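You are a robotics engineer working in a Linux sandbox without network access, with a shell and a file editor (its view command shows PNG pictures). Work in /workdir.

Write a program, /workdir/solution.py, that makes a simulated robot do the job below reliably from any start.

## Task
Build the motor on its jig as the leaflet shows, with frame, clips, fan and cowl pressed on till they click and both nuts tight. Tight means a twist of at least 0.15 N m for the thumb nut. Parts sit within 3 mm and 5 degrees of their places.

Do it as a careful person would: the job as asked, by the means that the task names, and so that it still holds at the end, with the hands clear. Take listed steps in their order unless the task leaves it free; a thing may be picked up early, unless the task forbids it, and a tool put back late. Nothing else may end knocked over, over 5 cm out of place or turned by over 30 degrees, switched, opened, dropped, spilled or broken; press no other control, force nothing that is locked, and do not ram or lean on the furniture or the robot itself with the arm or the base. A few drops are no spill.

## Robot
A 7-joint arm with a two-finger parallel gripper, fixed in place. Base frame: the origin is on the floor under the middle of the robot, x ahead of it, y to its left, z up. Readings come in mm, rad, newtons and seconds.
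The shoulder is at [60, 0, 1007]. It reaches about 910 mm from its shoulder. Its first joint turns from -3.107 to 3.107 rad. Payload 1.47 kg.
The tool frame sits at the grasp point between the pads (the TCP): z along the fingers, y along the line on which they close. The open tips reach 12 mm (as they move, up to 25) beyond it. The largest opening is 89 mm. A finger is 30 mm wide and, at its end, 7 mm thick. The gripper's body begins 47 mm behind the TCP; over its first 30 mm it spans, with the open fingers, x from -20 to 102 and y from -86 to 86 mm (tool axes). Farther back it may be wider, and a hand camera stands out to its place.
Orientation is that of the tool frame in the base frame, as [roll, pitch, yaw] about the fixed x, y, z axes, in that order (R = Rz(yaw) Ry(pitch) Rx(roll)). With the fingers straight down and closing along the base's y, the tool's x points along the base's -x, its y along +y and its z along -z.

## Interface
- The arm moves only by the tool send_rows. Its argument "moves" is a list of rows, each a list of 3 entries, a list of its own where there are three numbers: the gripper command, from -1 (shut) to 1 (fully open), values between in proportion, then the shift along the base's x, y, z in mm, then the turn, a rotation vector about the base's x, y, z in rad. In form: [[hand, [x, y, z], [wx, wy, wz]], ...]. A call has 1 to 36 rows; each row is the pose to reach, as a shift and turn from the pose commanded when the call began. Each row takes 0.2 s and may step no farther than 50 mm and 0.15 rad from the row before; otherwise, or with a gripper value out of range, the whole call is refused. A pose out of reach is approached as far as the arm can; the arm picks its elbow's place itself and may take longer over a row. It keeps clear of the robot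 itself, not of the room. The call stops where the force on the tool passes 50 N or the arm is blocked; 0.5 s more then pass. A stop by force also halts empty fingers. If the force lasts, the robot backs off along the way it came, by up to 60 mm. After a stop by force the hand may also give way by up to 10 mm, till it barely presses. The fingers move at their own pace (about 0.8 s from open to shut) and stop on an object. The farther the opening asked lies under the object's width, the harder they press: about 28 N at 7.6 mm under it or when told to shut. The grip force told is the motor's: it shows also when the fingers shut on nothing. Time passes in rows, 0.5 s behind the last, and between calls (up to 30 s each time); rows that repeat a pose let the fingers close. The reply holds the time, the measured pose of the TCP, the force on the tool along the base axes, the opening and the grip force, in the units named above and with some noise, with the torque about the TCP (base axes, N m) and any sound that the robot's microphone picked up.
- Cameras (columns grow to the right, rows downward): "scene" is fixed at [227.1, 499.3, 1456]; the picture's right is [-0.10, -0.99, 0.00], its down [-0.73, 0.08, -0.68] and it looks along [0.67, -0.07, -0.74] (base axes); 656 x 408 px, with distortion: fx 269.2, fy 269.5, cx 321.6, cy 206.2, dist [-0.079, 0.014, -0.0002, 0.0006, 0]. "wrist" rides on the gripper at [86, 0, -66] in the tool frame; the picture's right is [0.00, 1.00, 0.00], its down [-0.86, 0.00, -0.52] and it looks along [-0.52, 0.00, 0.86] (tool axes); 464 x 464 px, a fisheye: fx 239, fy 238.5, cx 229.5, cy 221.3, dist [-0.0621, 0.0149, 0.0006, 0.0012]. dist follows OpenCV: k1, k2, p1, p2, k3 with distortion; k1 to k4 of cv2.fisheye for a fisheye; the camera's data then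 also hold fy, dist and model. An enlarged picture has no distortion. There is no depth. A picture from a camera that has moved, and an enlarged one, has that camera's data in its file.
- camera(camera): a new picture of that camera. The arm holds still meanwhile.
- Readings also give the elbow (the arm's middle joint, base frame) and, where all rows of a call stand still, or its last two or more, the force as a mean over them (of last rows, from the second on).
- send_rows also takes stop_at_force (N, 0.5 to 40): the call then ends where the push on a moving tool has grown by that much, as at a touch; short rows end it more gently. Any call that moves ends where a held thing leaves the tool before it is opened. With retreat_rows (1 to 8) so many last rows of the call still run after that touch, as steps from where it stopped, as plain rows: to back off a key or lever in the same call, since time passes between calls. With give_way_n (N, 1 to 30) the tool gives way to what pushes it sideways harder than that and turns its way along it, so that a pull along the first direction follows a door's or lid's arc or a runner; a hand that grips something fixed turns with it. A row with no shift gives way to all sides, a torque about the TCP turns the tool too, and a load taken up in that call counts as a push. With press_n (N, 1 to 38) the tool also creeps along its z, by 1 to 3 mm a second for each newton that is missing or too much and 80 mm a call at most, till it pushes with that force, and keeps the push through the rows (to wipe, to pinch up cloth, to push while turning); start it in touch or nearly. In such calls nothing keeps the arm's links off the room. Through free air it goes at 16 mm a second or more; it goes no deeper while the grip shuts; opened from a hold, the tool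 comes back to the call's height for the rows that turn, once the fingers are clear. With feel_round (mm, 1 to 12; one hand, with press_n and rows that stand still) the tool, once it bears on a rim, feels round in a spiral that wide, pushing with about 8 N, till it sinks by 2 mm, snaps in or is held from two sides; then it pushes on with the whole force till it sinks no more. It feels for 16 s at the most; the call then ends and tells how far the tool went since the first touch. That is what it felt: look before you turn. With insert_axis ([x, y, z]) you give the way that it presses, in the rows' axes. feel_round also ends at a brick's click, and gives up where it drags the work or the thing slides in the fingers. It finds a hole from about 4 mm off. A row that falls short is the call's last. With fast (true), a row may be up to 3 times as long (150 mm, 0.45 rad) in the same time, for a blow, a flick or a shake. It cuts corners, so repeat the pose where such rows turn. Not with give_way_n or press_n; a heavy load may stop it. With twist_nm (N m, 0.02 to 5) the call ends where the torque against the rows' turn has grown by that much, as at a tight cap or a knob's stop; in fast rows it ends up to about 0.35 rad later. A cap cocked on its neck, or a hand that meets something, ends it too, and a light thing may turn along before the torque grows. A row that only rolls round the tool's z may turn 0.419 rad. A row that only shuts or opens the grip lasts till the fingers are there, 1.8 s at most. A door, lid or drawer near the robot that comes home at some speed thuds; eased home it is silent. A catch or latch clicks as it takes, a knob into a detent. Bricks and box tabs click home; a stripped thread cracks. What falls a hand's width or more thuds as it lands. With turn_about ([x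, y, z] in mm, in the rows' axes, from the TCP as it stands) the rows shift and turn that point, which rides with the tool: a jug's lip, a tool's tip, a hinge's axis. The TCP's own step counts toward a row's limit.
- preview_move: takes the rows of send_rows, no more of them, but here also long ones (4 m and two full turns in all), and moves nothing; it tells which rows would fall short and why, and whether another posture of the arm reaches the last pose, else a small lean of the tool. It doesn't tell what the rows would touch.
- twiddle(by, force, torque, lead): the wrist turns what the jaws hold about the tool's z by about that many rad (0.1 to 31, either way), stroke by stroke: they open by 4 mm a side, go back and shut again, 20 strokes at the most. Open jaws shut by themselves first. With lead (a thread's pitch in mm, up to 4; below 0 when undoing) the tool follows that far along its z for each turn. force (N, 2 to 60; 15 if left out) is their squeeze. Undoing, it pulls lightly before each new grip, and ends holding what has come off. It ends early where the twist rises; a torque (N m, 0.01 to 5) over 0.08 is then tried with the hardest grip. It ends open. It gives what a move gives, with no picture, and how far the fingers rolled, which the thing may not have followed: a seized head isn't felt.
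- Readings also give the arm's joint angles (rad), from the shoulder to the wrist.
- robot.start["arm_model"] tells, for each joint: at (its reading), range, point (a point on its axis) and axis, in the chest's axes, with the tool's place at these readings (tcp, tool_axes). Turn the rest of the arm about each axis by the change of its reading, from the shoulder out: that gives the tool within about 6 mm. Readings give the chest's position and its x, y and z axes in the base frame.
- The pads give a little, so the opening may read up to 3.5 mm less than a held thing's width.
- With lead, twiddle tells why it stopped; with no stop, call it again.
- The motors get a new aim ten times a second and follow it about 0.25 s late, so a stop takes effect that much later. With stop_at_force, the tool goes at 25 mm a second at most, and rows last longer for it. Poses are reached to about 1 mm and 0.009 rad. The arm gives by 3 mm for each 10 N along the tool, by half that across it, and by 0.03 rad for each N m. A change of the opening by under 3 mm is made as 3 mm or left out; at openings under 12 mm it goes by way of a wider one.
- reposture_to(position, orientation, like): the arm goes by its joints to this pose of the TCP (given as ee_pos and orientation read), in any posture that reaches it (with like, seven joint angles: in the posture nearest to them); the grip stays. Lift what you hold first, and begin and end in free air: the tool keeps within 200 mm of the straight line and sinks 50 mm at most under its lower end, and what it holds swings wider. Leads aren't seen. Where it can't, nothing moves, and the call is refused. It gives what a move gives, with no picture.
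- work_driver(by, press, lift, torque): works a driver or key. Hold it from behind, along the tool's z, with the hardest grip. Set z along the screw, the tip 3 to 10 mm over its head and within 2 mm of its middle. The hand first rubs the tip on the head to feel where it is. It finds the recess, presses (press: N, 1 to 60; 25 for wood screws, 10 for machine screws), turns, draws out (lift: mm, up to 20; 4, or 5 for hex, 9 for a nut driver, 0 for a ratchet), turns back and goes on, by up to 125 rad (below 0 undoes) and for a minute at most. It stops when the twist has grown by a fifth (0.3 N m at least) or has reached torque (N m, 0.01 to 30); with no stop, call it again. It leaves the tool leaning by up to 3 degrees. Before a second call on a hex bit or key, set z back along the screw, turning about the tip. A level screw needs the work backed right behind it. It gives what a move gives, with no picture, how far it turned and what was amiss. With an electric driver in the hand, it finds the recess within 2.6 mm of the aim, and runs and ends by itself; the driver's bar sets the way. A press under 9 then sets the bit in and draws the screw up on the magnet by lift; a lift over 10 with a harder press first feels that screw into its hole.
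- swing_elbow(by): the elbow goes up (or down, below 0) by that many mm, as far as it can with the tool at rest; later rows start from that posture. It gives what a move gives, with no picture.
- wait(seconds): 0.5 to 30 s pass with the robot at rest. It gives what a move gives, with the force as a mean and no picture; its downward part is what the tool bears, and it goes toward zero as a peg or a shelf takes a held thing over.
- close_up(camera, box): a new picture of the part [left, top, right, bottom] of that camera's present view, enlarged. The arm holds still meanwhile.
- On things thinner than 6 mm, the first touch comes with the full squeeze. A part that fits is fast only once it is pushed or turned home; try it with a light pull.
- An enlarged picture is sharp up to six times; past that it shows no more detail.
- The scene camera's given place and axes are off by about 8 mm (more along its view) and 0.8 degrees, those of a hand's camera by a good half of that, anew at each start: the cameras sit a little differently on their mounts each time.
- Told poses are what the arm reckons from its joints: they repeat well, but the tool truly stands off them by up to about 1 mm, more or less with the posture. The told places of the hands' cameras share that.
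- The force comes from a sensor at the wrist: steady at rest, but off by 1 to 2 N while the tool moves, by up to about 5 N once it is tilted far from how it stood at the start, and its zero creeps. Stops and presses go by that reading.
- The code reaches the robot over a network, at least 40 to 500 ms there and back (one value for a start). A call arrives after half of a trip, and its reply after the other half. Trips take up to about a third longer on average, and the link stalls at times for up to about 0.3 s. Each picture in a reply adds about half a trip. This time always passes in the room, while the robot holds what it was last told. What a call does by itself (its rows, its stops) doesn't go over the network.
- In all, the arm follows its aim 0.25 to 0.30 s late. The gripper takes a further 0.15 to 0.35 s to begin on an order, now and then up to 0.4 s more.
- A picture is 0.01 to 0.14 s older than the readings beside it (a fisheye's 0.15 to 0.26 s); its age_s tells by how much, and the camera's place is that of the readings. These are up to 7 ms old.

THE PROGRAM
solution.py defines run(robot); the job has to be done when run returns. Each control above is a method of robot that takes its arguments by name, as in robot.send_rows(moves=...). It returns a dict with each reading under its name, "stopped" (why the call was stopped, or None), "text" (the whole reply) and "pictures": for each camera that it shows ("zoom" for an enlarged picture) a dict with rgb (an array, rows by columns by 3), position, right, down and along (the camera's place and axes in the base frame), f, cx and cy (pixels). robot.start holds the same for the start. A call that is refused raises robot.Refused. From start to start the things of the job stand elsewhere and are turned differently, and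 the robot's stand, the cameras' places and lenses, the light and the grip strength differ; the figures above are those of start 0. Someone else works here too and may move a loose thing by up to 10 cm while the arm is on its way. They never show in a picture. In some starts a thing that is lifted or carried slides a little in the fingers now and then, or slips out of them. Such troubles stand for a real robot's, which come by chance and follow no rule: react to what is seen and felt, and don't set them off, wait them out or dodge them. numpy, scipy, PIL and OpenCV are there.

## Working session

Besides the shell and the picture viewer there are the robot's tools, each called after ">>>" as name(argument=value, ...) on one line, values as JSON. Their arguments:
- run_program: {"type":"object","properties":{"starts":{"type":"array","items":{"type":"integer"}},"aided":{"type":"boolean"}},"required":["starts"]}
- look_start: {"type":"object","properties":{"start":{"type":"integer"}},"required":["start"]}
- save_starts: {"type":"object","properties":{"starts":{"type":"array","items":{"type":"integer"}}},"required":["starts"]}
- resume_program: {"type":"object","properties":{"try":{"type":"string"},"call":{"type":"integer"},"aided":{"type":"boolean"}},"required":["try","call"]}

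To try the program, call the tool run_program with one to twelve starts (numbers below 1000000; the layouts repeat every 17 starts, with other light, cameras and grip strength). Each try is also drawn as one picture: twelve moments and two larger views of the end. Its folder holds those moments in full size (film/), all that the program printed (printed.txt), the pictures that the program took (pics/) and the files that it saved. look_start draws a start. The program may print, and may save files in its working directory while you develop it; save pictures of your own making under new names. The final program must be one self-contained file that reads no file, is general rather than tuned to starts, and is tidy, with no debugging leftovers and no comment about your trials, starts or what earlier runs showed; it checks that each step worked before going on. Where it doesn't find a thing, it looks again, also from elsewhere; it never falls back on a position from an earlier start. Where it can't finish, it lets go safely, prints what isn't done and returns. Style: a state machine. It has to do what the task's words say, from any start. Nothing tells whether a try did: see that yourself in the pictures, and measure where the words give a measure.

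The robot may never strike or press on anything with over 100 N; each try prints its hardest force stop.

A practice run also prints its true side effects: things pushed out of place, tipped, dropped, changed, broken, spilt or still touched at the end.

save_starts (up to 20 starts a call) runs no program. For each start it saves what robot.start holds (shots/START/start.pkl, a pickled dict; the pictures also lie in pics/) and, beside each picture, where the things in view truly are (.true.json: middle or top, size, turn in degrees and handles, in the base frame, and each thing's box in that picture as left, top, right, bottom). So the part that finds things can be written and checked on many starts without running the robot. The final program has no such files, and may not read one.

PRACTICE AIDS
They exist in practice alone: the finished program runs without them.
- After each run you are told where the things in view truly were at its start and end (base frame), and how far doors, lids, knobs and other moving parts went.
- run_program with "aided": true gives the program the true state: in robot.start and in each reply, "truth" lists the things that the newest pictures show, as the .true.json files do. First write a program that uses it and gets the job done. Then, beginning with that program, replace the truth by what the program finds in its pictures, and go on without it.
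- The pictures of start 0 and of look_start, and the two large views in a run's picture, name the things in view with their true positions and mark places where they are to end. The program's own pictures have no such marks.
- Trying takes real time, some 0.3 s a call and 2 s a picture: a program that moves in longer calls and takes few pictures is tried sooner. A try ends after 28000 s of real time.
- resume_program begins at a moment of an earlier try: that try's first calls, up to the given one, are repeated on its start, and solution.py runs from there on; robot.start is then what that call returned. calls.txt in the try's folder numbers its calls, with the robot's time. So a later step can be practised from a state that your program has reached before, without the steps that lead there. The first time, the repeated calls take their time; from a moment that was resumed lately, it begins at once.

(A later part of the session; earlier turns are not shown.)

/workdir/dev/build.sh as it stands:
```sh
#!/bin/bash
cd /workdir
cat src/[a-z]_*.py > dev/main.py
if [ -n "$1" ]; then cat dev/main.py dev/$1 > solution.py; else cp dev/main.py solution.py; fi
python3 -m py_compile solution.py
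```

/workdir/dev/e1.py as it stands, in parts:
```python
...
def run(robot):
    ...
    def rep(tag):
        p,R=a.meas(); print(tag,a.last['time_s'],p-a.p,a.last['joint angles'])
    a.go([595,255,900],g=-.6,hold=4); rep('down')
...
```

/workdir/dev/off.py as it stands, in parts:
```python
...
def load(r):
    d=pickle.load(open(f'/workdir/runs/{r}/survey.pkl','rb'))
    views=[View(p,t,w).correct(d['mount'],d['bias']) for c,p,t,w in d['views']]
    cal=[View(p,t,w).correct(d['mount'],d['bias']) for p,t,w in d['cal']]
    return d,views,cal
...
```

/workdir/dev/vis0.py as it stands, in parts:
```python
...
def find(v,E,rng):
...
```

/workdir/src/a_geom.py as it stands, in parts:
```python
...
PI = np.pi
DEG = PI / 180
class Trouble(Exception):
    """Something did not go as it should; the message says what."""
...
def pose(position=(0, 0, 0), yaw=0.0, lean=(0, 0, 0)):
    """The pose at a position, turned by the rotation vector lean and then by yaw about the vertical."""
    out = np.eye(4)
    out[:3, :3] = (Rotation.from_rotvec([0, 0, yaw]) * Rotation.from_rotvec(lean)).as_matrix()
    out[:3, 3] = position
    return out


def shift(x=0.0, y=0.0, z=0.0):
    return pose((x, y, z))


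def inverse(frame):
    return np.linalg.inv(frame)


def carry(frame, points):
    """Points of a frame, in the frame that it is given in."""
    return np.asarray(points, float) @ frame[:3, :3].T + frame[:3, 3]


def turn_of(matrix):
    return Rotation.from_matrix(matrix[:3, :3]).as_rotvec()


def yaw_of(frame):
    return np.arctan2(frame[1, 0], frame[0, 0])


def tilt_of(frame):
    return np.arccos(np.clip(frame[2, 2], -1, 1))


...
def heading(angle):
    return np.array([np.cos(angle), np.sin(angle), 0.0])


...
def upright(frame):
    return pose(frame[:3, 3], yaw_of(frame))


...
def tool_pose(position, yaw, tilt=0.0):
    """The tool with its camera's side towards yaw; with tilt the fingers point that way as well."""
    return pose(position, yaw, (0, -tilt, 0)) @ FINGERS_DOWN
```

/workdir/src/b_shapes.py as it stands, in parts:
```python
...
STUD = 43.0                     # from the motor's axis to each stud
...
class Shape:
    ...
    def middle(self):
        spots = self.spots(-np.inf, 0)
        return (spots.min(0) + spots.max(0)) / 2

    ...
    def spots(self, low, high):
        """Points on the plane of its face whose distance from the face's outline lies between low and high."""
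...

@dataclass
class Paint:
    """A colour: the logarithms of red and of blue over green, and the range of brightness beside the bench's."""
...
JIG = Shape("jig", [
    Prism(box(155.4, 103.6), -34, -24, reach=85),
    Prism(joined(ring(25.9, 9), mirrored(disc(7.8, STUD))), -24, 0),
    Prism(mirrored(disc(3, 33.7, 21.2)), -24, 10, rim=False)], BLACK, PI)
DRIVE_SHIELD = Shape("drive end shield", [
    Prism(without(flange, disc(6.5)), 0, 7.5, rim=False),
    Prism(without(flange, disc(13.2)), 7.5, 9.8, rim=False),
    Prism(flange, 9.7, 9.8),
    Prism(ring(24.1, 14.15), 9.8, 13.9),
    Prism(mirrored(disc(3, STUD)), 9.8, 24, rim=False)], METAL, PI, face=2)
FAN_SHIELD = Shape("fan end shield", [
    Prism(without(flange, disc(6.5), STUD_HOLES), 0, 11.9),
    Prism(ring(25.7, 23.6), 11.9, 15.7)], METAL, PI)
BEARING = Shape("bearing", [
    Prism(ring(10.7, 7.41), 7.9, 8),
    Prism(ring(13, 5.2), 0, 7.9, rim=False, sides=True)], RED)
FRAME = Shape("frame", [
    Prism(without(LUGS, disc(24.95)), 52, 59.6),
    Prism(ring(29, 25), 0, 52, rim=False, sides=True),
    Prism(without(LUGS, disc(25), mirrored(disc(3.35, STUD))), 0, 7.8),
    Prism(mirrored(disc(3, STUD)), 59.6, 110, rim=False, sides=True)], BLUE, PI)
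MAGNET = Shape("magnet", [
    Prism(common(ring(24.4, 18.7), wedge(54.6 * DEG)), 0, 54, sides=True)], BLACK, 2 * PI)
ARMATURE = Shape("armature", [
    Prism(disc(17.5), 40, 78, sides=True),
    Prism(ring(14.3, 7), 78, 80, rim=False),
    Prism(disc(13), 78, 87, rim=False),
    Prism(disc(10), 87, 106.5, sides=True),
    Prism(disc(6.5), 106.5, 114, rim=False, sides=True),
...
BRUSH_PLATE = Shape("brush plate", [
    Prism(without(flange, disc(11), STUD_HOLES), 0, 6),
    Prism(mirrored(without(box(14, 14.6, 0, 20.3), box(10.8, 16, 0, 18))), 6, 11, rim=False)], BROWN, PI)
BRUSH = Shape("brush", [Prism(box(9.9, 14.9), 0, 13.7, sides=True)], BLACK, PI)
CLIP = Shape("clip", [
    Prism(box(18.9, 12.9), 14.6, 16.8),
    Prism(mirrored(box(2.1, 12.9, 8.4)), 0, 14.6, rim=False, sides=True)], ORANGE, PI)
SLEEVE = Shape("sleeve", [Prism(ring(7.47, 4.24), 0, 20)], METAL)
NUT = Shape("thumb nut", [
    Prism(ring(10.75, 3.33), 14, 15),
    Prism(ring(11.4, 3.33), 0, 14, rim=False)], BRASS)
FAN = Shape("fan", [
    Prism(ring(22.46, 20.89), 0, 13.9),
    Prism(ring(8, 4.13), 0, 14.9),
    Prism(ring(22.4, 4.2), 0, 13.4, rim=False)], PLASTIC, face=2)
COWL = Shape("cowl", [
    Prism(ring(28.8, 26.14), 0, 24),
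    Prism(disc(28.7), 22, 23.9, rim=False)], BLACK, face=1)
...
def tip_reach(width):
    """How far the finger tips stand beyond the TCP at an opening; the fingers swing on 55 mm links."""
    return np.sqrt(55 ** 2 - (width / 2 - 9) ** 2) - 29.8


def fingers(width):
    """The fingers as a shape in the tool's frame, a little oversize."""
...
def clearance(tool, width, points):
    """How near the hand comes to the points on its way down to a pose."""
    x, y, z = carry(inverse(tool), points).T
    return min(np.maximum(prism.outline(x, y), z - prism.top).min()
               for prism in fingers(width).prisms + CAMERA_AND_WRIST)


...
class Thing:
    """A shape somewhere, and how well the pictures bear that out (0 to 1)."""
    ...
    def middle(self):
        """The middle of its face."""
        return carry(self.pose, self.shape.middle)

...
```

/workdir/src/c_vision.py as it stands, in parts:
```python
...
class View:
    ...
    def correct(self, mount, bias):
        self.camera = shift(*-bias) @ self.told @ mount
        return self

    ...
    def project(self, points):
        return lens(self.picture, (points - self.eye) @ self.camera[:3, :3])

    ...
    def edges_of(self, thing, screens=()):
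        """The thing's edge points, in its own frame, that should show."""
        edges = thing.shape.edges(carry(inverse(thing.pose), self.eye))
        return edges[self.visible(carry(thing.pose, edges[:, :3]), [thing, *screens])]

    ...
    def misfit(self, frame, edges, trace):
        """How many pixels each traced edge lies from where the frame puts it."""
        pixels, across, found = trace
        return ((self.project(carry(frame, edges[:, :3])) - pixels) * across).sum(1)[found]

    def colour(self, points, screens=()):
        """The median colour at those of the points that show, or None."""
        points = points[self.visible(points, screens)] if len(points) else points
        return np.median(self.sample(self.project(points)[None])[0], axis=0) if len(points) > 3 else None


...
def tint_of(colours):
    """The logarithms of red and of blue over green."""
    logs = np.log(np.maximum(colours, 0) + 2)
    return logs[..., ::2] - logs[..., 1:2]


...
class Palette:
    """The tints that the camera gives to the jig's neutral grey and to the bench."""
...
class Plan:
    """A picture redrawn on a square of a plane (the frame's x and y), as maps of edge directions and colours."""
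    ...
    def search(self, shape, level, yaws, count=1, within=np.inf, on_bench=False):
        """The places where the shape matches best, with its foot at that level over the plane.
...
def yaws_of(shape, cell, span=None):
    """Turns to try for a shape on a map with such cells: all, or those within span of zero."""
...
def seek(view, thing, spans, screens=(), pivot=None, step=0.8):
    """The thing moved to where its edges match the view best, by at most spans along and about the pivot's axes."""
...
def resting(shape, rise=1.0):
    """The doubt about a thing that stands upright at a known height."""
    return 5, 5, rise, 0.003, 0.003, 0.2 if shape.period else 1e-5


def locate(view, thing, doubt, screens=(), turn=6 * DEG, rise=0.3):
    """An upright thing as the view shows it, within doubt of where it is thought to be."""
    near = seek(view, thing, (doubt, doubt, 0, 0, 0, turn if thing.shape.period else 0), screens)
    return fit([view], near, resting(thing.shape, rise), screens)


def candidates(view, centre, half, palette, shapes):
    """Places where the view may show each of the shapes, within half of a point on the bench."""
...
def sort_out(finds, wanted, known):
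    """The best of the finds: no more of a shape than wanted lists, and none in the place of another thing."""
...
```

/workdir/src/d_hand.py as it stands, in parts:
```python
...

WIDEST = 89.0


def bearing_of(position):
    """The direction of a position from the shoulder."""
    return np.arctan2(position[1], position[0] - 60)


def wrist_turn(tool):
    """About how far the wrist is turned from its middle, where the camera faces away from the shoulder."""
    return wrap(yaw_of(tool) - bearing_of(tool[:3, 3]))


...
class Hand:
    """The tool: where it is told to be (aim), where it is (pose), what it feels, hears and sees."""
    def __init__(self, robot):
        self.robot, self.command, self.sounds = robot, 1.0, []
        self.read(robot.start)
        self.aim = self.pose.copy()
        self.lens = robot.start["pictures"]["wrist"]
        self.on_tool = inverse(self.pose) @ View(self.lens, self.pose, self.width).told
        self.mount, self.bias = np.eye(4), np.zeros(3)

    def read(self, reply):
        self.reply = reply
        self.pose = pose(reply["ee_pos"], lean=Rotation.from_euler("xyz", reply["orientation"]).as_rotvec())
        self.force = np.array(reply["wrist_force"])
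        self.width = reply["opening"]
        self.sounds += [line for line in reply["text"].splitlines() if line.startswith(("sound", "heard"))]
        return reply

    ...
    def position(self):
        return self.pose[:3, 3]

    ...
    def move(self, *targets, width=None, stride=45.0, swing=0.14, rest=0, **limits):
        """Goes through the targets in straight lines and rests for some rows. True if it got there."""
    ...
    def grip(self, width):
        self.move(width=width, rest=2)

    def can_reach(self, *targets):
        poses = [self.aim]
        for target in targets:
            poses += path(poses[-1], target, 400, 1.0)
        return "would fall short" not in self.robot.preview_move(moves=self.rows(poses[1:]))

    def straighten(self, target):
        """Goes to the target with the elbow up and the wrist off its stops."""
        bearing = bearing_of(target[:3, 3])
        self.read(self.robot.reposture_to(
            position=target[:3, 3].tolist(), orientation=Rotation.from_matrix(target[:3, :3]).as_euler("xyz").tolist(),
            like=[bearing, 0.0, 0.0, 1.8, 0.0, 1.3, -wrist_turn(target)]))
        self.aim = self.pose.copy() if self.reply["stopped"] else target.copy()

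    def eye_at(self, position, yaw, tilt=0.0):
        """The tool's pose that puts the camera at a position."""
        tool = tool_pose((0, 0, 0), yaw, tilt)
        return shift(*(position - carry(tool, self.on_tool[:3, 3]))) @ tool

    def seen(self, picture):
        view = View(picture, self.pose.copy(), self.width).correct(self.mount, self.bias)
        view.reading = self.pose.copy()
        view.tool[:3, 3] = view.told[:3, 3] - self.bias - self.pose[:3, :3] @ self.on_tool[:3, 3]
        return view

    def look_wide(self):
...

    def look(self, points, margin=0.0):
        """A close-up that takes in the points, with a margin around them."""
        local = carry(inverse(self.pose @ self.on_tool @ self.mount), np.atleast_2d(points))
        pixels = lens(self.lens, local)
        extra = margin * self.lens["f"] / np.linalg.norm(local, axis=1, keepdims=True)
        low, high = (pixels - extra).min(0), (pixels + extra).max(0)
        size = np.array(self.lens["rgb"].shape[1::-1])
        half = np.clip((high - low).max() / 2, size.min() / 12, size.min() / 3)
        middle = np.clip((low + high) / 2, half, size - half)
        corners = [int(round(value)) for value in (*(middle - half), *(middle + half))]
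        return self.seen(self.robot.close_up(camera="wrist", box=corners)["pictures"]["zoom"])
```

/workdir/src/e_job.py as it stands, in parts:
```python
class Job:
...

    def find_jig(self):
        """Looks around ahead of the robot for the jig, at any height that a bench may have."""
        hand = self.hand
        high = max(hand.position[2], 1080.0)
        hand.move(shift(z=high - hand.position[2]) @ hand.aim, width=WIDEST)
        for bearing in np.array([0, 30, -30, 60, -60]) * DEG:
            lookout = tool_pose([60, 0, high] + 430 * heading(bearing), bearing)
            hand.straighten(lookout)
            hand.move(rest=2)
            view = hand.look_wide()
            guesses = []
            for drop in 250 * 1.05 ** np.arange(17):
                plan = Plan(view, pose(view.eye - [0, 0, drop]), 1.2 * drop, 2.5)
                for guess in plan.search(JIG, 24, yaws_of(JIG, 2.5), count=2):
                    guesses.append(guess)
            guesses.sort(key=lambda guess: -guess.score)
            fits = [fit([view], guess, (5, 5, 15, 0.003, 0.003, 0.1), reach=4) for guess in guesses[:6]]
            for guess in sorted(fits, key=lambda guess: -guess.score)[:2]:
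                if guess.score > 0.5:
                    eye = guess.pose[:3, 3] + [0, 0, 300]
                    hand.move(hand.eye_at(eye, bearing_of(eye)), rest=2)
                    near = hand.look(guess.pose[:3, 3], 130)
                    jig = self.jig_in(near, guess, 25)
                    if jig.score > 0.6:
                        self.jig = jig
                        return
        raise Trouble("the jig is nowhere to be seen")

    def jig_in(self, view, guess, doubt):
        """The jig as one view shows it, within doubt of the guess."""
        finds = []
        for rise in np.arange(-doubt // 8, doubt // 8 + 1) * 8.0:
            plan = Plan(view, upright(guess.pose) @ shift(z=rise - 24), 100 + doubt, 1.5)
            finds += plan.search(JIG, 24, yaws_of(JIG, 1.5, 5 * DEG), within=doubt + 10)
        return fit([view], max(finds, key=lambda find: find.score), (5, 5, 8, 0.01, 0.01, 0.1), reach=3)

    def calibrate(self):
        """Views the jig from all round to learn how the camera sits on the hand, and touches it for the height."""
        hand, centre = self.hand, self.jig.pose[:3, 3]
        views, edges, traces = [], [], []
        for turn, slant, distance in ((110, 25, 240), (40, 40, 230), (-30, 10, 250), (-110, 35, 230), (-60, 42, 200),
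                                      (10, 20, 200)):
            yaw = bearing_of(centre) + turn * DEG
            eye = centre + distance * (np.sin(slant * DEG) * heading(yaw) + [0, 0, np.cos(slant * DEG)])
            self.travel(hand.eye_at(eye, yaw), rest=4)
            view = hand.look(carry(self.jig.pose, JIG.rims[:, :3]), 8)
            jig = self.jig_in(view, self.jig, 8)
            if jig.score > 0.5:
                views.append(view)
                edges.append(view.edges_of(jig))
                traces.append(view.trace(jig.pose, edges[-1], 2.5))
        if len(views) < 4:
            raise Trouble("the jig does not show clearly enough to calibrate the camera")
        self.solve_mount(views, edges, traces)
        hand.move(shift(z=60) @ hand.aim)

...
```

```bash
cd /workdir; python3 - <<'E'
p='src/d_hand.py'; s=open(p).read()
s=s.replace('''        self.mount, self.bias = np.eye(4), np.zeros(3)

    def read(''','''        self.mount, self.bias = np.eye(4), np.zeros(3)
        model = robot.start["arm_model"]
        joints = np.array(model["point"])
        self.shoulder = joints[1] + robot.start["chest position"]
        self.arm_length = np.linalg.norm(joints[3] - joints[1]) + np.linalg.norm(joints[5] - joints[3])
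        wrist = (np.array(model["tcp"]) - joints[5]) @ np.array(model["tool_axes"]).T
        self.hand_length, self.wrist_offset = wrist[2], np.linalg.norm(wrist[:2])

    def read(''')
a=s.index("    def can_reach("); b=s.index("    def straighten(")
s=s[:a]+'''    def settle(self, target, tolerance=0.3):
        """Brings the measured pose onto the target by aiming off."""
        for _ in range(5):
            miss = target @ inverse(self.pose)
            error = target[:3, 3] - self.position
            if np.linalg.norm(error[:2]) < tolerance and np.linalg.norm(turn_of(miss)) < 0.005:
                return
            aim = pose(self.aim[:3, 3] + 0.8 * error, lean=0.7 * turn_of(miss)) @ pose(lean=turn_of(self.aim))
            self.move(shift(z=3) @ aim, aim, rest=3)

    def spare_reach(self, tool):
        """How much the arm is short of full stretch with the tool there."""
        line = carry(tool, (0, 0, -self.hand_length)) - self.shoulder
        along = line @ tool[:3, 2]
        return self.arm_length - np.hypot(along, np.linalg.norm(line - along * tool[:3, 2]) - self.wrist_offset)

    def drawn_in(self, tool):
        """The pose, drawn towards the robot as far as the arm needs it."""
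        while self.spare_reach(tool) < SPARE_REACH:
            tool = shift(*-2 * heading(bearing_of(tool[:3, 3]))) @ tool
        return tool

'''+s[b:]
s=s.replace("WIDEST = 89.0\n","WIDEST = 89.0\nSPARE_REACH = 8.0\n")
open(p,'w').write(s)
E
cat > src/e_steps.py <<'E'
# ------------------------------------------------------------------------------------- the leaflet

@dataclass
class Step:
    """A part, its seat in the jig's frame, and how it is handled. Heights on the part count from its foot."""
    shape: Shape
    seat: np.ndarray
    span: float             # its width between the pads
    tips: float             # the height of the finger tips on it
    entry: float            # how far above its seat it begins to go in
    guide: Shape            # the thing to aim by
    side: float = 0.0       # where the camera stands when it goes in: 0 on the studs' line, PI / 2 behind the jig
    grip: tuple = (0, 0)    # the middle of the pads in its own x and y
    swivel: float = 0.0     # how far the fingers may be turned from square to it
    short: float = 0.0      # how far above its seat the fingers have to let go
    press: float = 0.0      # the push that it may need to click home

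    def hold(self, turn, tilt):
        """The tool's pose in the part's frame."""
        yaw = self.side - yaw_of(self.seat) + turn
        return tool_pose((*self.grip, self.tips + 3), yaw, tilt) @ shift(z=3 - tip_reach(self.span))


def both(make):
    return [make(0.0), make(PI)]


STEPS = [
    Step(DRIVE_SHIELD, shift(), 58, 1.5, 10, JIG),
    Step(BEARING, shift(z=7.5), 26, 3.8, 6.5, DRIVE_SHIELD, short=3.5),
    Step(FRAME, shift(z=10), 58, 46, 14, DRIVE_SHIELD, press=35),
    *both(lambda turn: Step(MAGNET, pose((0, 0, 14), turn), 13.2, 43, 56, FRAME, grip=(0, 17.8), short=14)),
    Step(ARMATURE, shift(z=-18), 20, 92, 88, FRAME),
    Step(BRUSH_PLATE, shift(z=70), 58, -1, 58, FRAME, swivel=20 * DEG),
    *both(lambda turn: Step(BRUSH, pose(yaw=turn) @ shift(0, 18, 76), 10, 7, 13, BRUSH_PLATE, PI / 2, (0, 8.5))),
    *both(lambda turn: Step(CLIP, pose(yaw=turn) @ shift(0, 19.5, 76), 19, 7, 14, BRUSH_PLATE, PI / 2, (0, 3), press=35)),
    *both(lambda turn: Step(SLEEVE, pose(yaw=turn) @ shift(STUD, 0, 76), 15, 8, 44, BRUSH_PLATE)),
    Step(BEARING, shift(z=96), 26, 1, 32, ARMATURE, PI / 2),
    Step(FAN_SHIELD, shift(z=96), 58, 1.5, 32, BRUSH_PLATE),
    *both(lambda turn: Step(NUT, pose(yaw=turn) @ shift(STUD, 0, 108), 23, 6, 12, FAN_SHIELD)),
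    Step(FAN, shift(z=109), 45, 5, 19, FAN_SHIELD, press=35),
    Step(COWL, shift(z=108), 57.6, 8, 20, FAN_SHIELD, press=35)]


E
rm src/e_job.py
cat > src/f_job.py <<'E'
# ---------------------------------------------------------------------------------- state machine

JIG_HEIGHT = 34.0       # of its boss over the bench
LEAFLET = np.array([[x, 155 + 0.25 * z, z - JIG_HEIGHT] for x in range(-240, 241, 10) for z in range(0, 300, 10)])


class Job:
    """Each state is a method that returns the next state."""

    def __init__(self, robot):
        self.hand = Hand(robot)
        self.jig = self.palette = None
        self.loose, self.built = [], []
        self.part = self.held = self.grasp = None

    @property
    def step(self):
        return STEPS[len(self.built)]

    @property
    def bench(self):
        return self.jig.pose[2, 3] - JIG_HEIGHT

    @property
    def motor(self):
        return [self.jig, *self.built]

    def travel(self, target, hanging=30.0, **how):
        """Goes up, across over everything in the way, and down to the target."""
        hand = self.hand
        top = max(hand.aim[2, 3], target[2, 3], self.bench + 185 + hanging)
        ways = [hand.drawn_in(shift(z=top - end[2, 3]) @ end) for end in (hand.aim, target)]
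        if not hand.move(*ways, target, **how):
            raise Trouble("the arm was held up on its way")

    # ------------------------------------------------------------------------- getting its bearings

    def find_jig(self):
        """Looks around ahead of the robot for the jig, at any height that a bench may have."""
        hand = self.hand
        high = max(hand.position[2], 1080.0)
        hand.move(shift(z=high - hand.position[2]) @ hand.aim, width=WIDEST)
        for bearing in np.array([25, 0, 50, -25, -50]) * DEG:
            hand.straighten(tool_pose([60, 0, high] + 430 * heading(bearing), bearing))
            hand.move(rest=2)
            view = hand.look_wide()
            guesses = []
            for drop in 250 * 1.05 ** np.arange(17):
                plan = Plan(view, pose(view.eye - [0, 0, drop]), drop, 3.0)
                guesses += plan.search(JIG, 24, yaws_of(JIG, 3.0), count=2)
            guesses.sort(key=lambda guess: -guess.score)
            fits = [fit([view], guess, resting(JIG, 15), reach=4) for guess in guesses[:6]]
            for guess in sorted(fits, key=lambda guess: -guess.score)[:2]:
                if guess.score > 0.5:
                    eye = guess.pose[:3, 3] + [0, 0, 300]
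                    hand.move(hand.eye_at(eye, bearing_of(eye)), rest=2)
                    self.jig = self.jig_in(hand.look(guess.pose[:3, 3], 130), guess, 25)
                    if self.jig.score > 0.6:
                        if self.jig.pose[:3, 1] @ heading(bearing_of(eye)) < 0:
                            self.jig.pose = self.jig.pose @ pose(yaw=PI)
                        return self.calibrate
        raise Trouble("the jig is nowhere to be seen")

    @staticmethod
    def jig_in(view, guess, doubt):
        """The jig as one view shows it, within doubt of the guess."""
        finds = []
        for rise in np.arange(-doubt // 8, doubt // 8 + 1) * 8.0:
            plan = Plan(view, upright(guess.pose) @ shift(z=rise - 24), 100 + doubt, 1.5)
            finds += plan.search(JIG, 24, yaws_of(JIG, 1.5, 5 * DEG), within=doubt + 10)
        return fit([view], max(finds, key=lambda find: find.score), (5, 5, 8, 0.01, 0.01, 0.1), reach=3)

    def calibrate(self):
        """Views the jig from all round to learn how the camera sits on the hand and how it renders colours."""
        hand, centre = self.hand, self.jig.pose[:3, 3]
        sightings = []
        for turn, slant, distance in ((110, 25, 240), (40, 40, 230), (-30, 10, 250), (-110, 35, 230), (-60, 42, 200),
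                                      (10, 20, 200)):
            yaw = bearing_of(centre) + turn * DEG
            eye = centre + distance * (np.sin(slant * DEG) * heading(yaw) + [0, 0, np.cos(slant * DEG)])
            self.travel(hand.eye_at(eye, yaw), rest=4)
            view = hand.look(carry(self.jig.pose, JIG.rims[:, :3]), 8)
            jig = self.jig_in(view, self.jig, 8)
            if jig.score > 0.5:
                edges = view.edges_of(jig)
                sightings.append((view, edges, view.trace(jig.pose, edges, 2.5)))
        if len(sightings) < 4:
            raise Trouble("the jig does not show clearly enough to calibrate the camera")
        self.jig.pose = hand.learn_mount(sightings, upright(self.jig.pose))

        def tint(spots):
            colours = [view.colour(carry(self.jig.pose, spots), [self.jig]) for view, _, _ in sightings]
            return np.median([tint_of(colour) for colour in colours if colour is not None], axis=0)

        self.palette = Palette(tint(JIG.spots(-25, -5)), tint(JIG.spots(8, 20) - [0, 0, 10]))
        return self.touch_jig

    def touch_jig(self):
        """Feels for the jig's height, which tells how far along the hand the camera sits."""
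        hand, boss = self.hand, self.jig.pose[:3, 3]
        self.travel(tool_pose(boss + [0, 0, 45], yaw_of(self.jig.pose)), width=30)
        if hand.move(shift(z=-35) @ hand.aim, stride=3, stop_at_force=3):
            raise Trouble("the jig is not at the height where it was seen")
        rise = hand.position[2] - tip_reach(hand.width) - boss[2]
        hand.slide_mount(rise)
        self.jig.pose = shift(z=rise) @ self.jig.pose
        return self.survey

    def overlook(self, spot, distance=370.0, half=150.0):
        """A view down on the bench round a spot."""
        hand, bearing = self.hand, bearing_of(spot)
        eye, tilt = spot + [0, 0, distance] + 60 * heading(bearing), 0.0
        while hand.spare_reach(hand.eye_at(eye, bearing, tilt)) < 2 * SPARE_REACH:
            eye, tilt = eye - 15 * heading(bearing), tilt + 3 * DEG
        self.travel(hand.eye_at(eye, bearing, tilt), width=WIDEST, rest=2)
        return hand.look(spot, half)

    def survey(self):
        """Searches the bench on both sides of the jig for the parts that are still to be fitted."""
        wanted = [step.shape for step in STEPS[len(self.built):]]
        finds = []
        for x, y in ((330, -90), (300, 70), (100, 70), (110, -90), (-110, -90), (-100, 70), (-300, 70), (-330, -90)):
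            spot = carry(self.jig.pose, (x, y, -JIG_HEIGHT))
            finds += candidates(self.overlook(spot), spot, 200, self.palette, dict.fromkeys(wanted))
        self.loose = sort_out(finds, wanted, self.motor)
        return self.choose

    # ------------------------------------------------------------------------------------ one part

    def obstacles(self, part):
        others = [thing.cloud for thing in self.motor + self.loose if thing is not part]
        return np.vstack(others + [carry(self.jig.pose, LEAFLET)])

    def plan_grasp(self, part):
        """The cost, the part's turn and the hold of the best way to take a part."""
        step, hand, points = self.step, self.hand, self.obstacles(part)
        points = points[np.linalg.norm((points - part.middle)[:, :2], axis=1) < 220]
        twins = np.arange(0, 2 * PI, part.shape.period or 15 * DEG)
        turns = {0.0, step.swivel, -step.swivel} | ({PI} if part.shape.period == 2 * PI else set())
        options = []
        for twin, turn in product(twins, turns):
            for tilt in np.arange(0, 37, 2) * DEG:
                hold = step.hold(turn, tilt)
                taking, placing = upright(part.pose) @ pose(yaw=twin) @ hold, self.jig.pose @ step.seat @ hold
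                if hand.spare_reach(taking) > SPARE_REACH:
                    twist = max(abs(wrist_turn(taking)), abs(wrist_turn(placing)))
                    room = clearance(taking, step.span + 14, points) if len(points) else np.inf
                    cost = 4 * max(10 - room, 0) + tilt / DEG + 3 * twist + 100 * max(twist - 140 * DEG, 0)
                    options.append((cost, twin, hold))
                    break
        return min(options, key=lambda option: option[0], default=(np.inf, 0.0, None))

    def choose(self):
        """Picks the handiest of the loose parts that the step calls for."""
        parts = [thing for thing in self.loose if thing.shape is self.step.shape]
        if not parts:
            raise Trouble(f"no {self.step.shape.name} is to be seen")
        (cost, twin, self.grasp), self.part = min(((self.plan_grasp(part), part) for part in parts), key=lambda o: o[0][0])
        if self.grasp is None:
            raise Trouble(f"the {self.step.shape.name} is out of reach")
        self.part.pose = upright(self.part.pose) @ pose(yaw=twin)
        return self.approach

    def outline(self, thing):
        return carry(thing.pose, thing.shape.edges(carry(inverse(thing.pose), self.hand.position))[:, :3])

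    def approach(self):
        """Hovers over the part and measures it from there."""
        hand, step, part = self.hand, self.step, self.part
        back = shift(z=-(part.shape.height - step.tips + 14))
        self.travel(part.pose @ self.grasp @ back, width=step.span + 14, rest=4)
        seen = locate(hand.look(self.outline(part), 8), part, 6)
        if seen.score < 0.35:
            raise Trouble(f"the {part.shape.name} is not where it was")
        part.pose = upright(seen.pose)
        hand.settle(part.pose @ self.grasp @ back, 0.6)
        return self.pick

    def pick(self):
        hand, step, part = self.hand, self.step, self.part
        target = part.pose @ self.grasp
        hand.move(shift(*(target[:3, 3] - hand.position)) @ hand.aim, stride=5, rest=2, stop_at_force=6)
        if np.linalg.norm(hand.position - target[:3, 3]) > 2.5:
            raise Trouble(f"the fingers met something on their way to the {part.shape.name}")
        hand.grip(0)
        if not -4.5 < hand.width - step.span < 2:
            raise Trouble(f"the fingers did not close on the {part.shape.name}")
        local = inverse(hand.pose) @ part.pose
        self.held = shift(y=-carry(local, (*step.grip, step.tips + 3))[1]) @ local
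        self.loose.remove(part)
        hand.move(shift(z=50 if part.shape is ARMATURE else 20) @ hand.aim, stride=8)
        return self.bring

    def held_thing(self):
        return Thing(self.step.shape, self.hand.pose @ self.held)

    def measure_held(self):
        """Measures how the part sits in the fingers."""
        hand, thing = self.hand, self.held_thing()
        view = hand.look(self.outline(thing), 7)
        pivot = view.tool @ shift(z=tip_reach(self.step.span) - 5)
        thing = Thing(thing.shape, view.tool @ self.held)
        near = seek(view, thing, (4, 0.8, 4, 0, 6 * DEG, 0), pivot=pivot)
        seen = fit([view], near, (1.5, 0.5, 0.7, 0.01, 0.04, 0.03 if thing.shape.period else 1e-5), pivot=pivot)
        if seen.score < 0.3:
            raise Trouble(f"the {thing.shape.name} does not show in the fingers")
        self.held = inverse(view.tool) @ seen.pose

    def bring(self):
        """Carries the part over its seat and lines it up."""
        hand, step = self.hand, self.step
        guide = next(thing for thing in self.motor if thing.shape is step.guide)
        base = self.base_of(guide)
        above = step.seat @ shift(z=step.entry + 14)
        self.travel(base @ above @ inverse(self.held), hanging=tip_reach(step.span) + step.tips, stride=30, rest=4)
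        self.measure_held()
        screens = [thing for thing in self.motor if thing is not guide] + [self.held_thing()]
        view = hand.look(self.outline(guide), 4)
        seen = locate(view, guide, 1.5, screens, turn=1.5 * DEG)
        if seen.score > 0.4:
            guide.pose = shift(*(view.reading - view.tool)[:3, 3]) @ upright(seen.pose)
        self.goal = self.base_of(guide) @ step.seat
        return self.insert

    def base_of(self, guide):
        """The jig's frame as a thing that sits on it tells."""
        if guide is self.jig:
            return guide.pose
        return upright(guide.pose) @ inverse(STEPS[self.built.index(guide)].seat)

    def above_seat(self):
        return (self.hand.pose @ self.held)[2, 3] - self.goal[2, 3]

    def sink_to(self, height, force):
        """Goes straight down till the part is that far above its seat. True unless it met something."""
        return self.hand.move(shift(z=height - self.above_seat()) @ self.hand.aim, stride=4, rest=1, stop_at_force=force)

    def insert(self):
        hand, step = self.hand, self.step
        start = shift(z=step.entry + 4) @ self.goal @ inverse(self.held)
        hand.move(start, rest=3)
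        hand.settle(start)
        self.sink_to(step.short - 1.5, 5)
        if self.above_seat() > step.short + (4 if step.press else 1.5):
            hand.move(rest=2, press_n=10, feel_round=3, insert_axis=[0, 0, -1])
        if step.press:
            hand.move(rest=12, press_n=step.press, insert_axis=[0, 0, -1])
        if self.above_seat() > step.short + 2:
            raise Trouble(f"the {step.shape.name} does not go in")
        return self.release

    def release(self):
        hand, step = self.hand, self.step
        hand.grip(step.span + 8)
        hand.move(shift(z=max(step.entry - step.short, step.shape.height - step.tips) + 12) @ hand.aim, stride=10, width=step.span + 8)
        return self.check

    def check(self):
        hand, step = self.hand, self.step
        hand.move(width=WIDEST, rest=5)
        thing = Thing(step.shape, self.goal)
        view = hand.look(self.outline(thing), 8)
        near = seek(view, thing, (1.6, 1.6, 6, 0, 0, 2 * DEG if step.shape.period else 0), self.motor)
        seen = fit([view], near, (1, 1, 3, 0.02, 0.02, 0.05 if step.shape.period else 1e-5), self.motor)
        self.built.append(seen)
        return self.choose if len(self.built) < len(STEPS) else None


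def run(robot):
    job = Job(robot)
    state = job.find_jig
    while state:
        state = state()
E
python3 - <<'E'
p='/workdir/src/d_hand.py'; s=open(p).read()
s=s.replace('''    def seen(self, picture):''','''    def learn_mount(self, sightings, frame):
        """Finds the camera's true place on the hand from traced edges of one thing, and returns that thing's pose."""
        views = [view for view, _, _ in sightings]
        terms = np.vstack([np.c_[view.reading[:3, :3], np.eye(3)[:, :2]] for view in views])
        offsets = np.concatenate([view.told[:3, 3] - view.reading[:3, 3] for view in views])
        solved = np.linalg.lstsq(terms, offsets, rcond=None)[0]
        self.on_tool[:3, 3], self.bias = solved[:3], np.r_[solved[3:], 0]
        turn = pose(lean=turn_of(self.on_tool))

        def unpack(x):
            return inverse(turn) @ pose((x[0], x[1], 0), lean=x[2:5] / 200) @ turn, frame @ pose(x[5:8], x[8] / 100)

        def errors(x):
            mount, place = unpack(x)
            return np.concatenate([view.correct(mount, self.bias).misfit(place, edges, trace)
                                   for view, edges, trace in sightings])

        rough = least_squares(errors, np.zeros(9), loss="soft_l1").x
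        self.mount, place = unpack(least_squares(errors, rough, loss="cauchy", f_scale=0.5).x)
        return place

    def slide_mount(self, rise):
        """Corrects the camera's place along the hand, given that things are higher by rise than it showed."""
        turn = pose(lean=turn_of(self.on_tool))
        self.mount = inverse(turn) @ shift(z=-rise) @ turn @ self.mount

    def seen(self, picture):''')
open(p,'w').write(s)
p='/workdir/src/b_shapes.py'; s=open(p).read()
s=s.replace("@dataclass\nclass Thing:","@dataclass(eq=False)\nclass Thing:")
open(p,'w').write(s)
E
cat > dev/t_dev.py <<'E'


# ===== dev harness =====
import pickle, time, json, os, traceback, io
np.set_printoptions(precision=2,suppress=True,linewidth=170)
_SH={k:v for k,v in list(globals().items()) if isinstance(v,Shape)}
class _P(pickle.Pickler):
    def persistent_id(s,o):
        if isinstance(o,Shape): return [k for k,v in _SH.items() if v is o][0]
        if isinstance(o,_Proxy): return 'ROBOT'
    def reducer_override(s,o):
        if type(o).__name__ in ('Thing','Hand','Palette','Job','View') and not isinstance(o,type):
            return (dict,([('__cls',type(o).__name__),('d',o.__dict__)],))
        return NotImplemented
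def _dump(o,f):
    with open(f,'wb') as h: _P(h).dump(o)
def _load(f,robot):
    class U(pickle.Unpickler):
        def persistent_load(s,k): return robot if k=='ROBOT' else _SH[k]
    memo={}
    def fix(o):
        if isinstance(o,dict) and '__cls' in o:
            if id(o) not in memo:
                c=globals()[o['__cls']]; n=c.__new__(c); memo[id(o)]=n
                n.__dict__.update({k:fix(v) for k,v in o['d'].items()})
            return memo[id(o)]
        if isinstance(o,list): return [fix(x) for x in o]
        if isinstance(o,tuple): return tuple(fix(x) for x in o)
        return o
    root=U(open(f,'rb')).load()
    return fix(root)
_LOG=None
def log(*a):
    print(*a,file=_LOG,flush=True)
class _Proxy:
    def __init__(s,r): s.r=r; s.n=0; s.start=r.start; s.Refused=r.Refused; s.job=None
    def __getattr__(s,name):
        f=getattr(s.r,name)
        def g(**kw):
            s.n+=1
            rep=f(**kw)
            if 'ee_pos' in rep and name not in('camera','close_up'):
                k={a:b for a,b in kw.items() if a not in('moves','like','orientation','position')}
                p=np.array(rep['ee_pos'])
                if s.job and s.job.jig and s.job.palette: p=carry(inverse(s.job.jig.pose),p)
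                known=('time_s','ee_pos','orientation','wrist_force','moment','opening','grasp_force','joint angles','elbow','chest')
                extra=[l for l in rep['text'].splitlines() if not l.startswith(known)]
                log(f"   #{s.n} {name if name!='send_rows' else len(kw['moves'])} {k or ''} t{rep['time_s']:.0f} p{p.round(1)} F{np.array(rep['wrist_force'])} w{rep['opening']}",*extra)
            return rep
        return g
_fit=fit; _R=None; _quiet=[False]; _cnt=[0]
def fit(views,thing,slack,screens=(),pivot=None,reach=1.2):
    r=_fit(views,thing,slack,screens,pivot,reach)
    if not _quiet[0]:
        job=_R.job; v=views[0]; _cnt[0]+=1
        im=cv2.resize(v.picture['rgb'][...,::-1],None,fx=1.5,fy=1.5,interpolation=cv2.INTER_CUBIC)
        im=(np.clip(im/np.percentile(im,99.5),0,1)**0.75*255).astype(np.uint8).copy()
        e=v.edges_of(r,screens)
        for p in (v.project(carry(r.pose,e[:,:3])) if len(e) else []): cv2.circle(im,(int((p[0]+.5)*1.5),int((p[1]+.5)*1.5)),1,(0,0,255),-1)
        nm=f"ov/{_R.n:04d}_{_cnt[0]%10}_{r.shape.name.replace(' ','')[:8]}.jpg"; cv2.imwrite(nm,im)
        L=inverse(job.jig.pose)@r.pose
        log(f"   fit {nm[3:-4]} s{r.score:.2f} n{len(e)} J{L[:3,3]} yaw{yaw_of(L)/DEG:.1f} up{L[:2,2]/DEG}")
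    return r
_seen=Hand.seen
def _seen2(self,picture):
    v=_seen(self,picture)
    if self.robot.job.palette: pickle.dump(dict(picture=picture,tool=v.tool,width=v.width,reading=v.reading,mount=self.mount,bias=self.bias),open(f'views/{self.robot.n:04d}.pkl','wb'))
    return v
Hand.seen=_seen2
def run(robot):
    global _LOG,_R
    _LOG=open('log.txt','w')
    for d in('ov','views','st'): os.makedirs(d,exist_ok=True)
    cfg=json.load(open('/workdir/dev/cfg.json'))
    _R=R=_Proxy(robot)
    if robot.start['time_s']>1:
        job,name,R.n=_load(cfg['state'],R); state=getattr(job,cfg.get('goto') or name)
    else:
        job=Job(R); state=job.find_jig
    R.job=job; t0=time.time(); last=None
    while state:
        name=state.__name__
        if name in('choose','bring','insert','release','check','fasten','survey','push'): _dump((job,name,R.n),f'st/{R.n:04d}_{len(job.built)}_{name}.pkl')
        if len(job.built)>=cfg.get('until',99): break
        log(f"== {len(job.built)} {job.step.shape.name if len(job.built)<len(STEPS) else ''} {name} call {R.n} real {time.time()-t0:.0f}")
        _quiet[0]=name in('find_jig','calibrate','survey','search')
        held=None if job.held is None else job.held.copy()
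        try: state=job.advance(state) if hasattr(job,'advance') else state()
        except Exception as e:
            log(traceback.format_exc()[-900:]); print('EXC',name,repr(e)); break
        if name=='touch_jig': log('jig',job.jig.pose[:3,3],yaw_of(job.jig.pose)/DEG,'mount',job.hand.mount[:3,3],turn_of(job.hand.mount)/DEG)
        if name in('survey','search'): log(' | '.join(f"{t.shape.name[:7]} {t.score:.2f} {t.middle[:2].round()}" for t in job.loose))
        if name=='choose' and job.grasp is not None:
            T=job.part.pose@job.grasp; log(f"   grasp at {T[:3,3]} wrist {wrist_turn(T)/DEG:.0f} tilt {180-tilt_of(T)/DEG:.0f} room {clearance(T,job.step.span+14,job.obstacles(job.part)):.0f}")
        if name=='bring' and held is not None and job.held is not None:
            c=(*job.step.grip,job.step.tips+3); log('   slip',carry(job.held,c)-carry(held,c),turn_of(job.held@inverse(held))/DEG)
    print('built',len(job.built),'real',round(time.time()-t0))
E
echo '{"until":3}' > dev/cfg.json; dev/build.sh t_dev.py
```

```text
(no output)
```

>>> run_program(starts=[0])

```text
start 0: the program ran to its end; ended at 191 s after 85 calls; force stops 0; side effects: none; picture: runs/010_start0/film.png
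truly, at the start (base frame, mm): drive end shield middle [334.0, 317.0, 752.0], turned -24.0 degrees; small ball bearing middle [765.0, 197.0, 762.0], turned -45.0 degrees; small ball bearing middle [804.0, 159.0, 762.0], turned -43.0 degrees; curved magnet middle [297.0, 513.0, 767.0], turned -61.0 degrees; curved magnet middle [380.0, 438.0, 767.0], turned 177.0 degrees; small armature middle [400.0, 520.0, 821.0], turned -45.0 degrees; brush plate middle [861.0, 101.0, 764.0], turned -45.0 degrees; small carbon brush middle [577.0, 80.0, 747.0], turned -69.0 degrees; spacer sleeve middle [763.0, -39.0, 750.0], turned -66.0 degrees; small carbon brush middle [595.0, 8.0, 747.0], turned -24.0 degrees; spacer sleeve middle [747.0, -102.0, 750.0], turned -66.0 degrees; fan end shield middle [433.0, 361.0, 748.0], turned -45.0 degrees; motor frame middle [506.0, 427.0, 795.0], turned -19.0 degrees; brush clip middle [508.0, 115.0, 748.0], turned -36.0 degrees; thumb nut middle [695.0, -2.0, 747.0], turned -30.0 degrees; brush clip middle [644.0, 37.0, 748.0], turned -32.0 degrees
truly, at the end (base frame, mm): drive end shield middle [595.0, 254.0, 786.0], turned -46.0 degrees; small ball bearing middle [804.0, 159.0, 762.0], turned -43.0 degrees; curved magnet middle [297.0, 513.0, 767.0], turned -61.0 degrees; curved magnet middle [380.0, 438.0, 767.0], turned 177.0 degrees; small armature middle [400.0, 520.0, 821.0], turned -45.0 degrees; small carbon brush middle [577.0, 80.0, 747.0], turned -69.0 degrees; small carbon brush middle [595.0, 8.0, 747.0], turned -24.0 degrees; spacer sleeve middle [747.0, -102.0, 750.0], turned -66.0 degrees; fan end shield middle [433.0, 361.0, 748.0], turned -45.0 degrees; motor frame middle [595.0, 254.0, 839.0], turned -46.0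 degrees; brush clip middle [508.0, 115.0, 748.0], turned -36.0 degrees; thumb nut middle [695.0, -2.0, 747.0], turned -30.0 degrees; brush clip middle [644.0, 37.0, 748.0], turned -32.0 degrees; cooling fan middle [658.0, 143.0, 747.0], turned -54.0 degrees; fan cowl middle [754.0, 69.0, 752.0], turned -39.0 degrees; leaflet middle [817.0, 447.0, 873.0], turned -50.0 degrees
built 3 real 106
```

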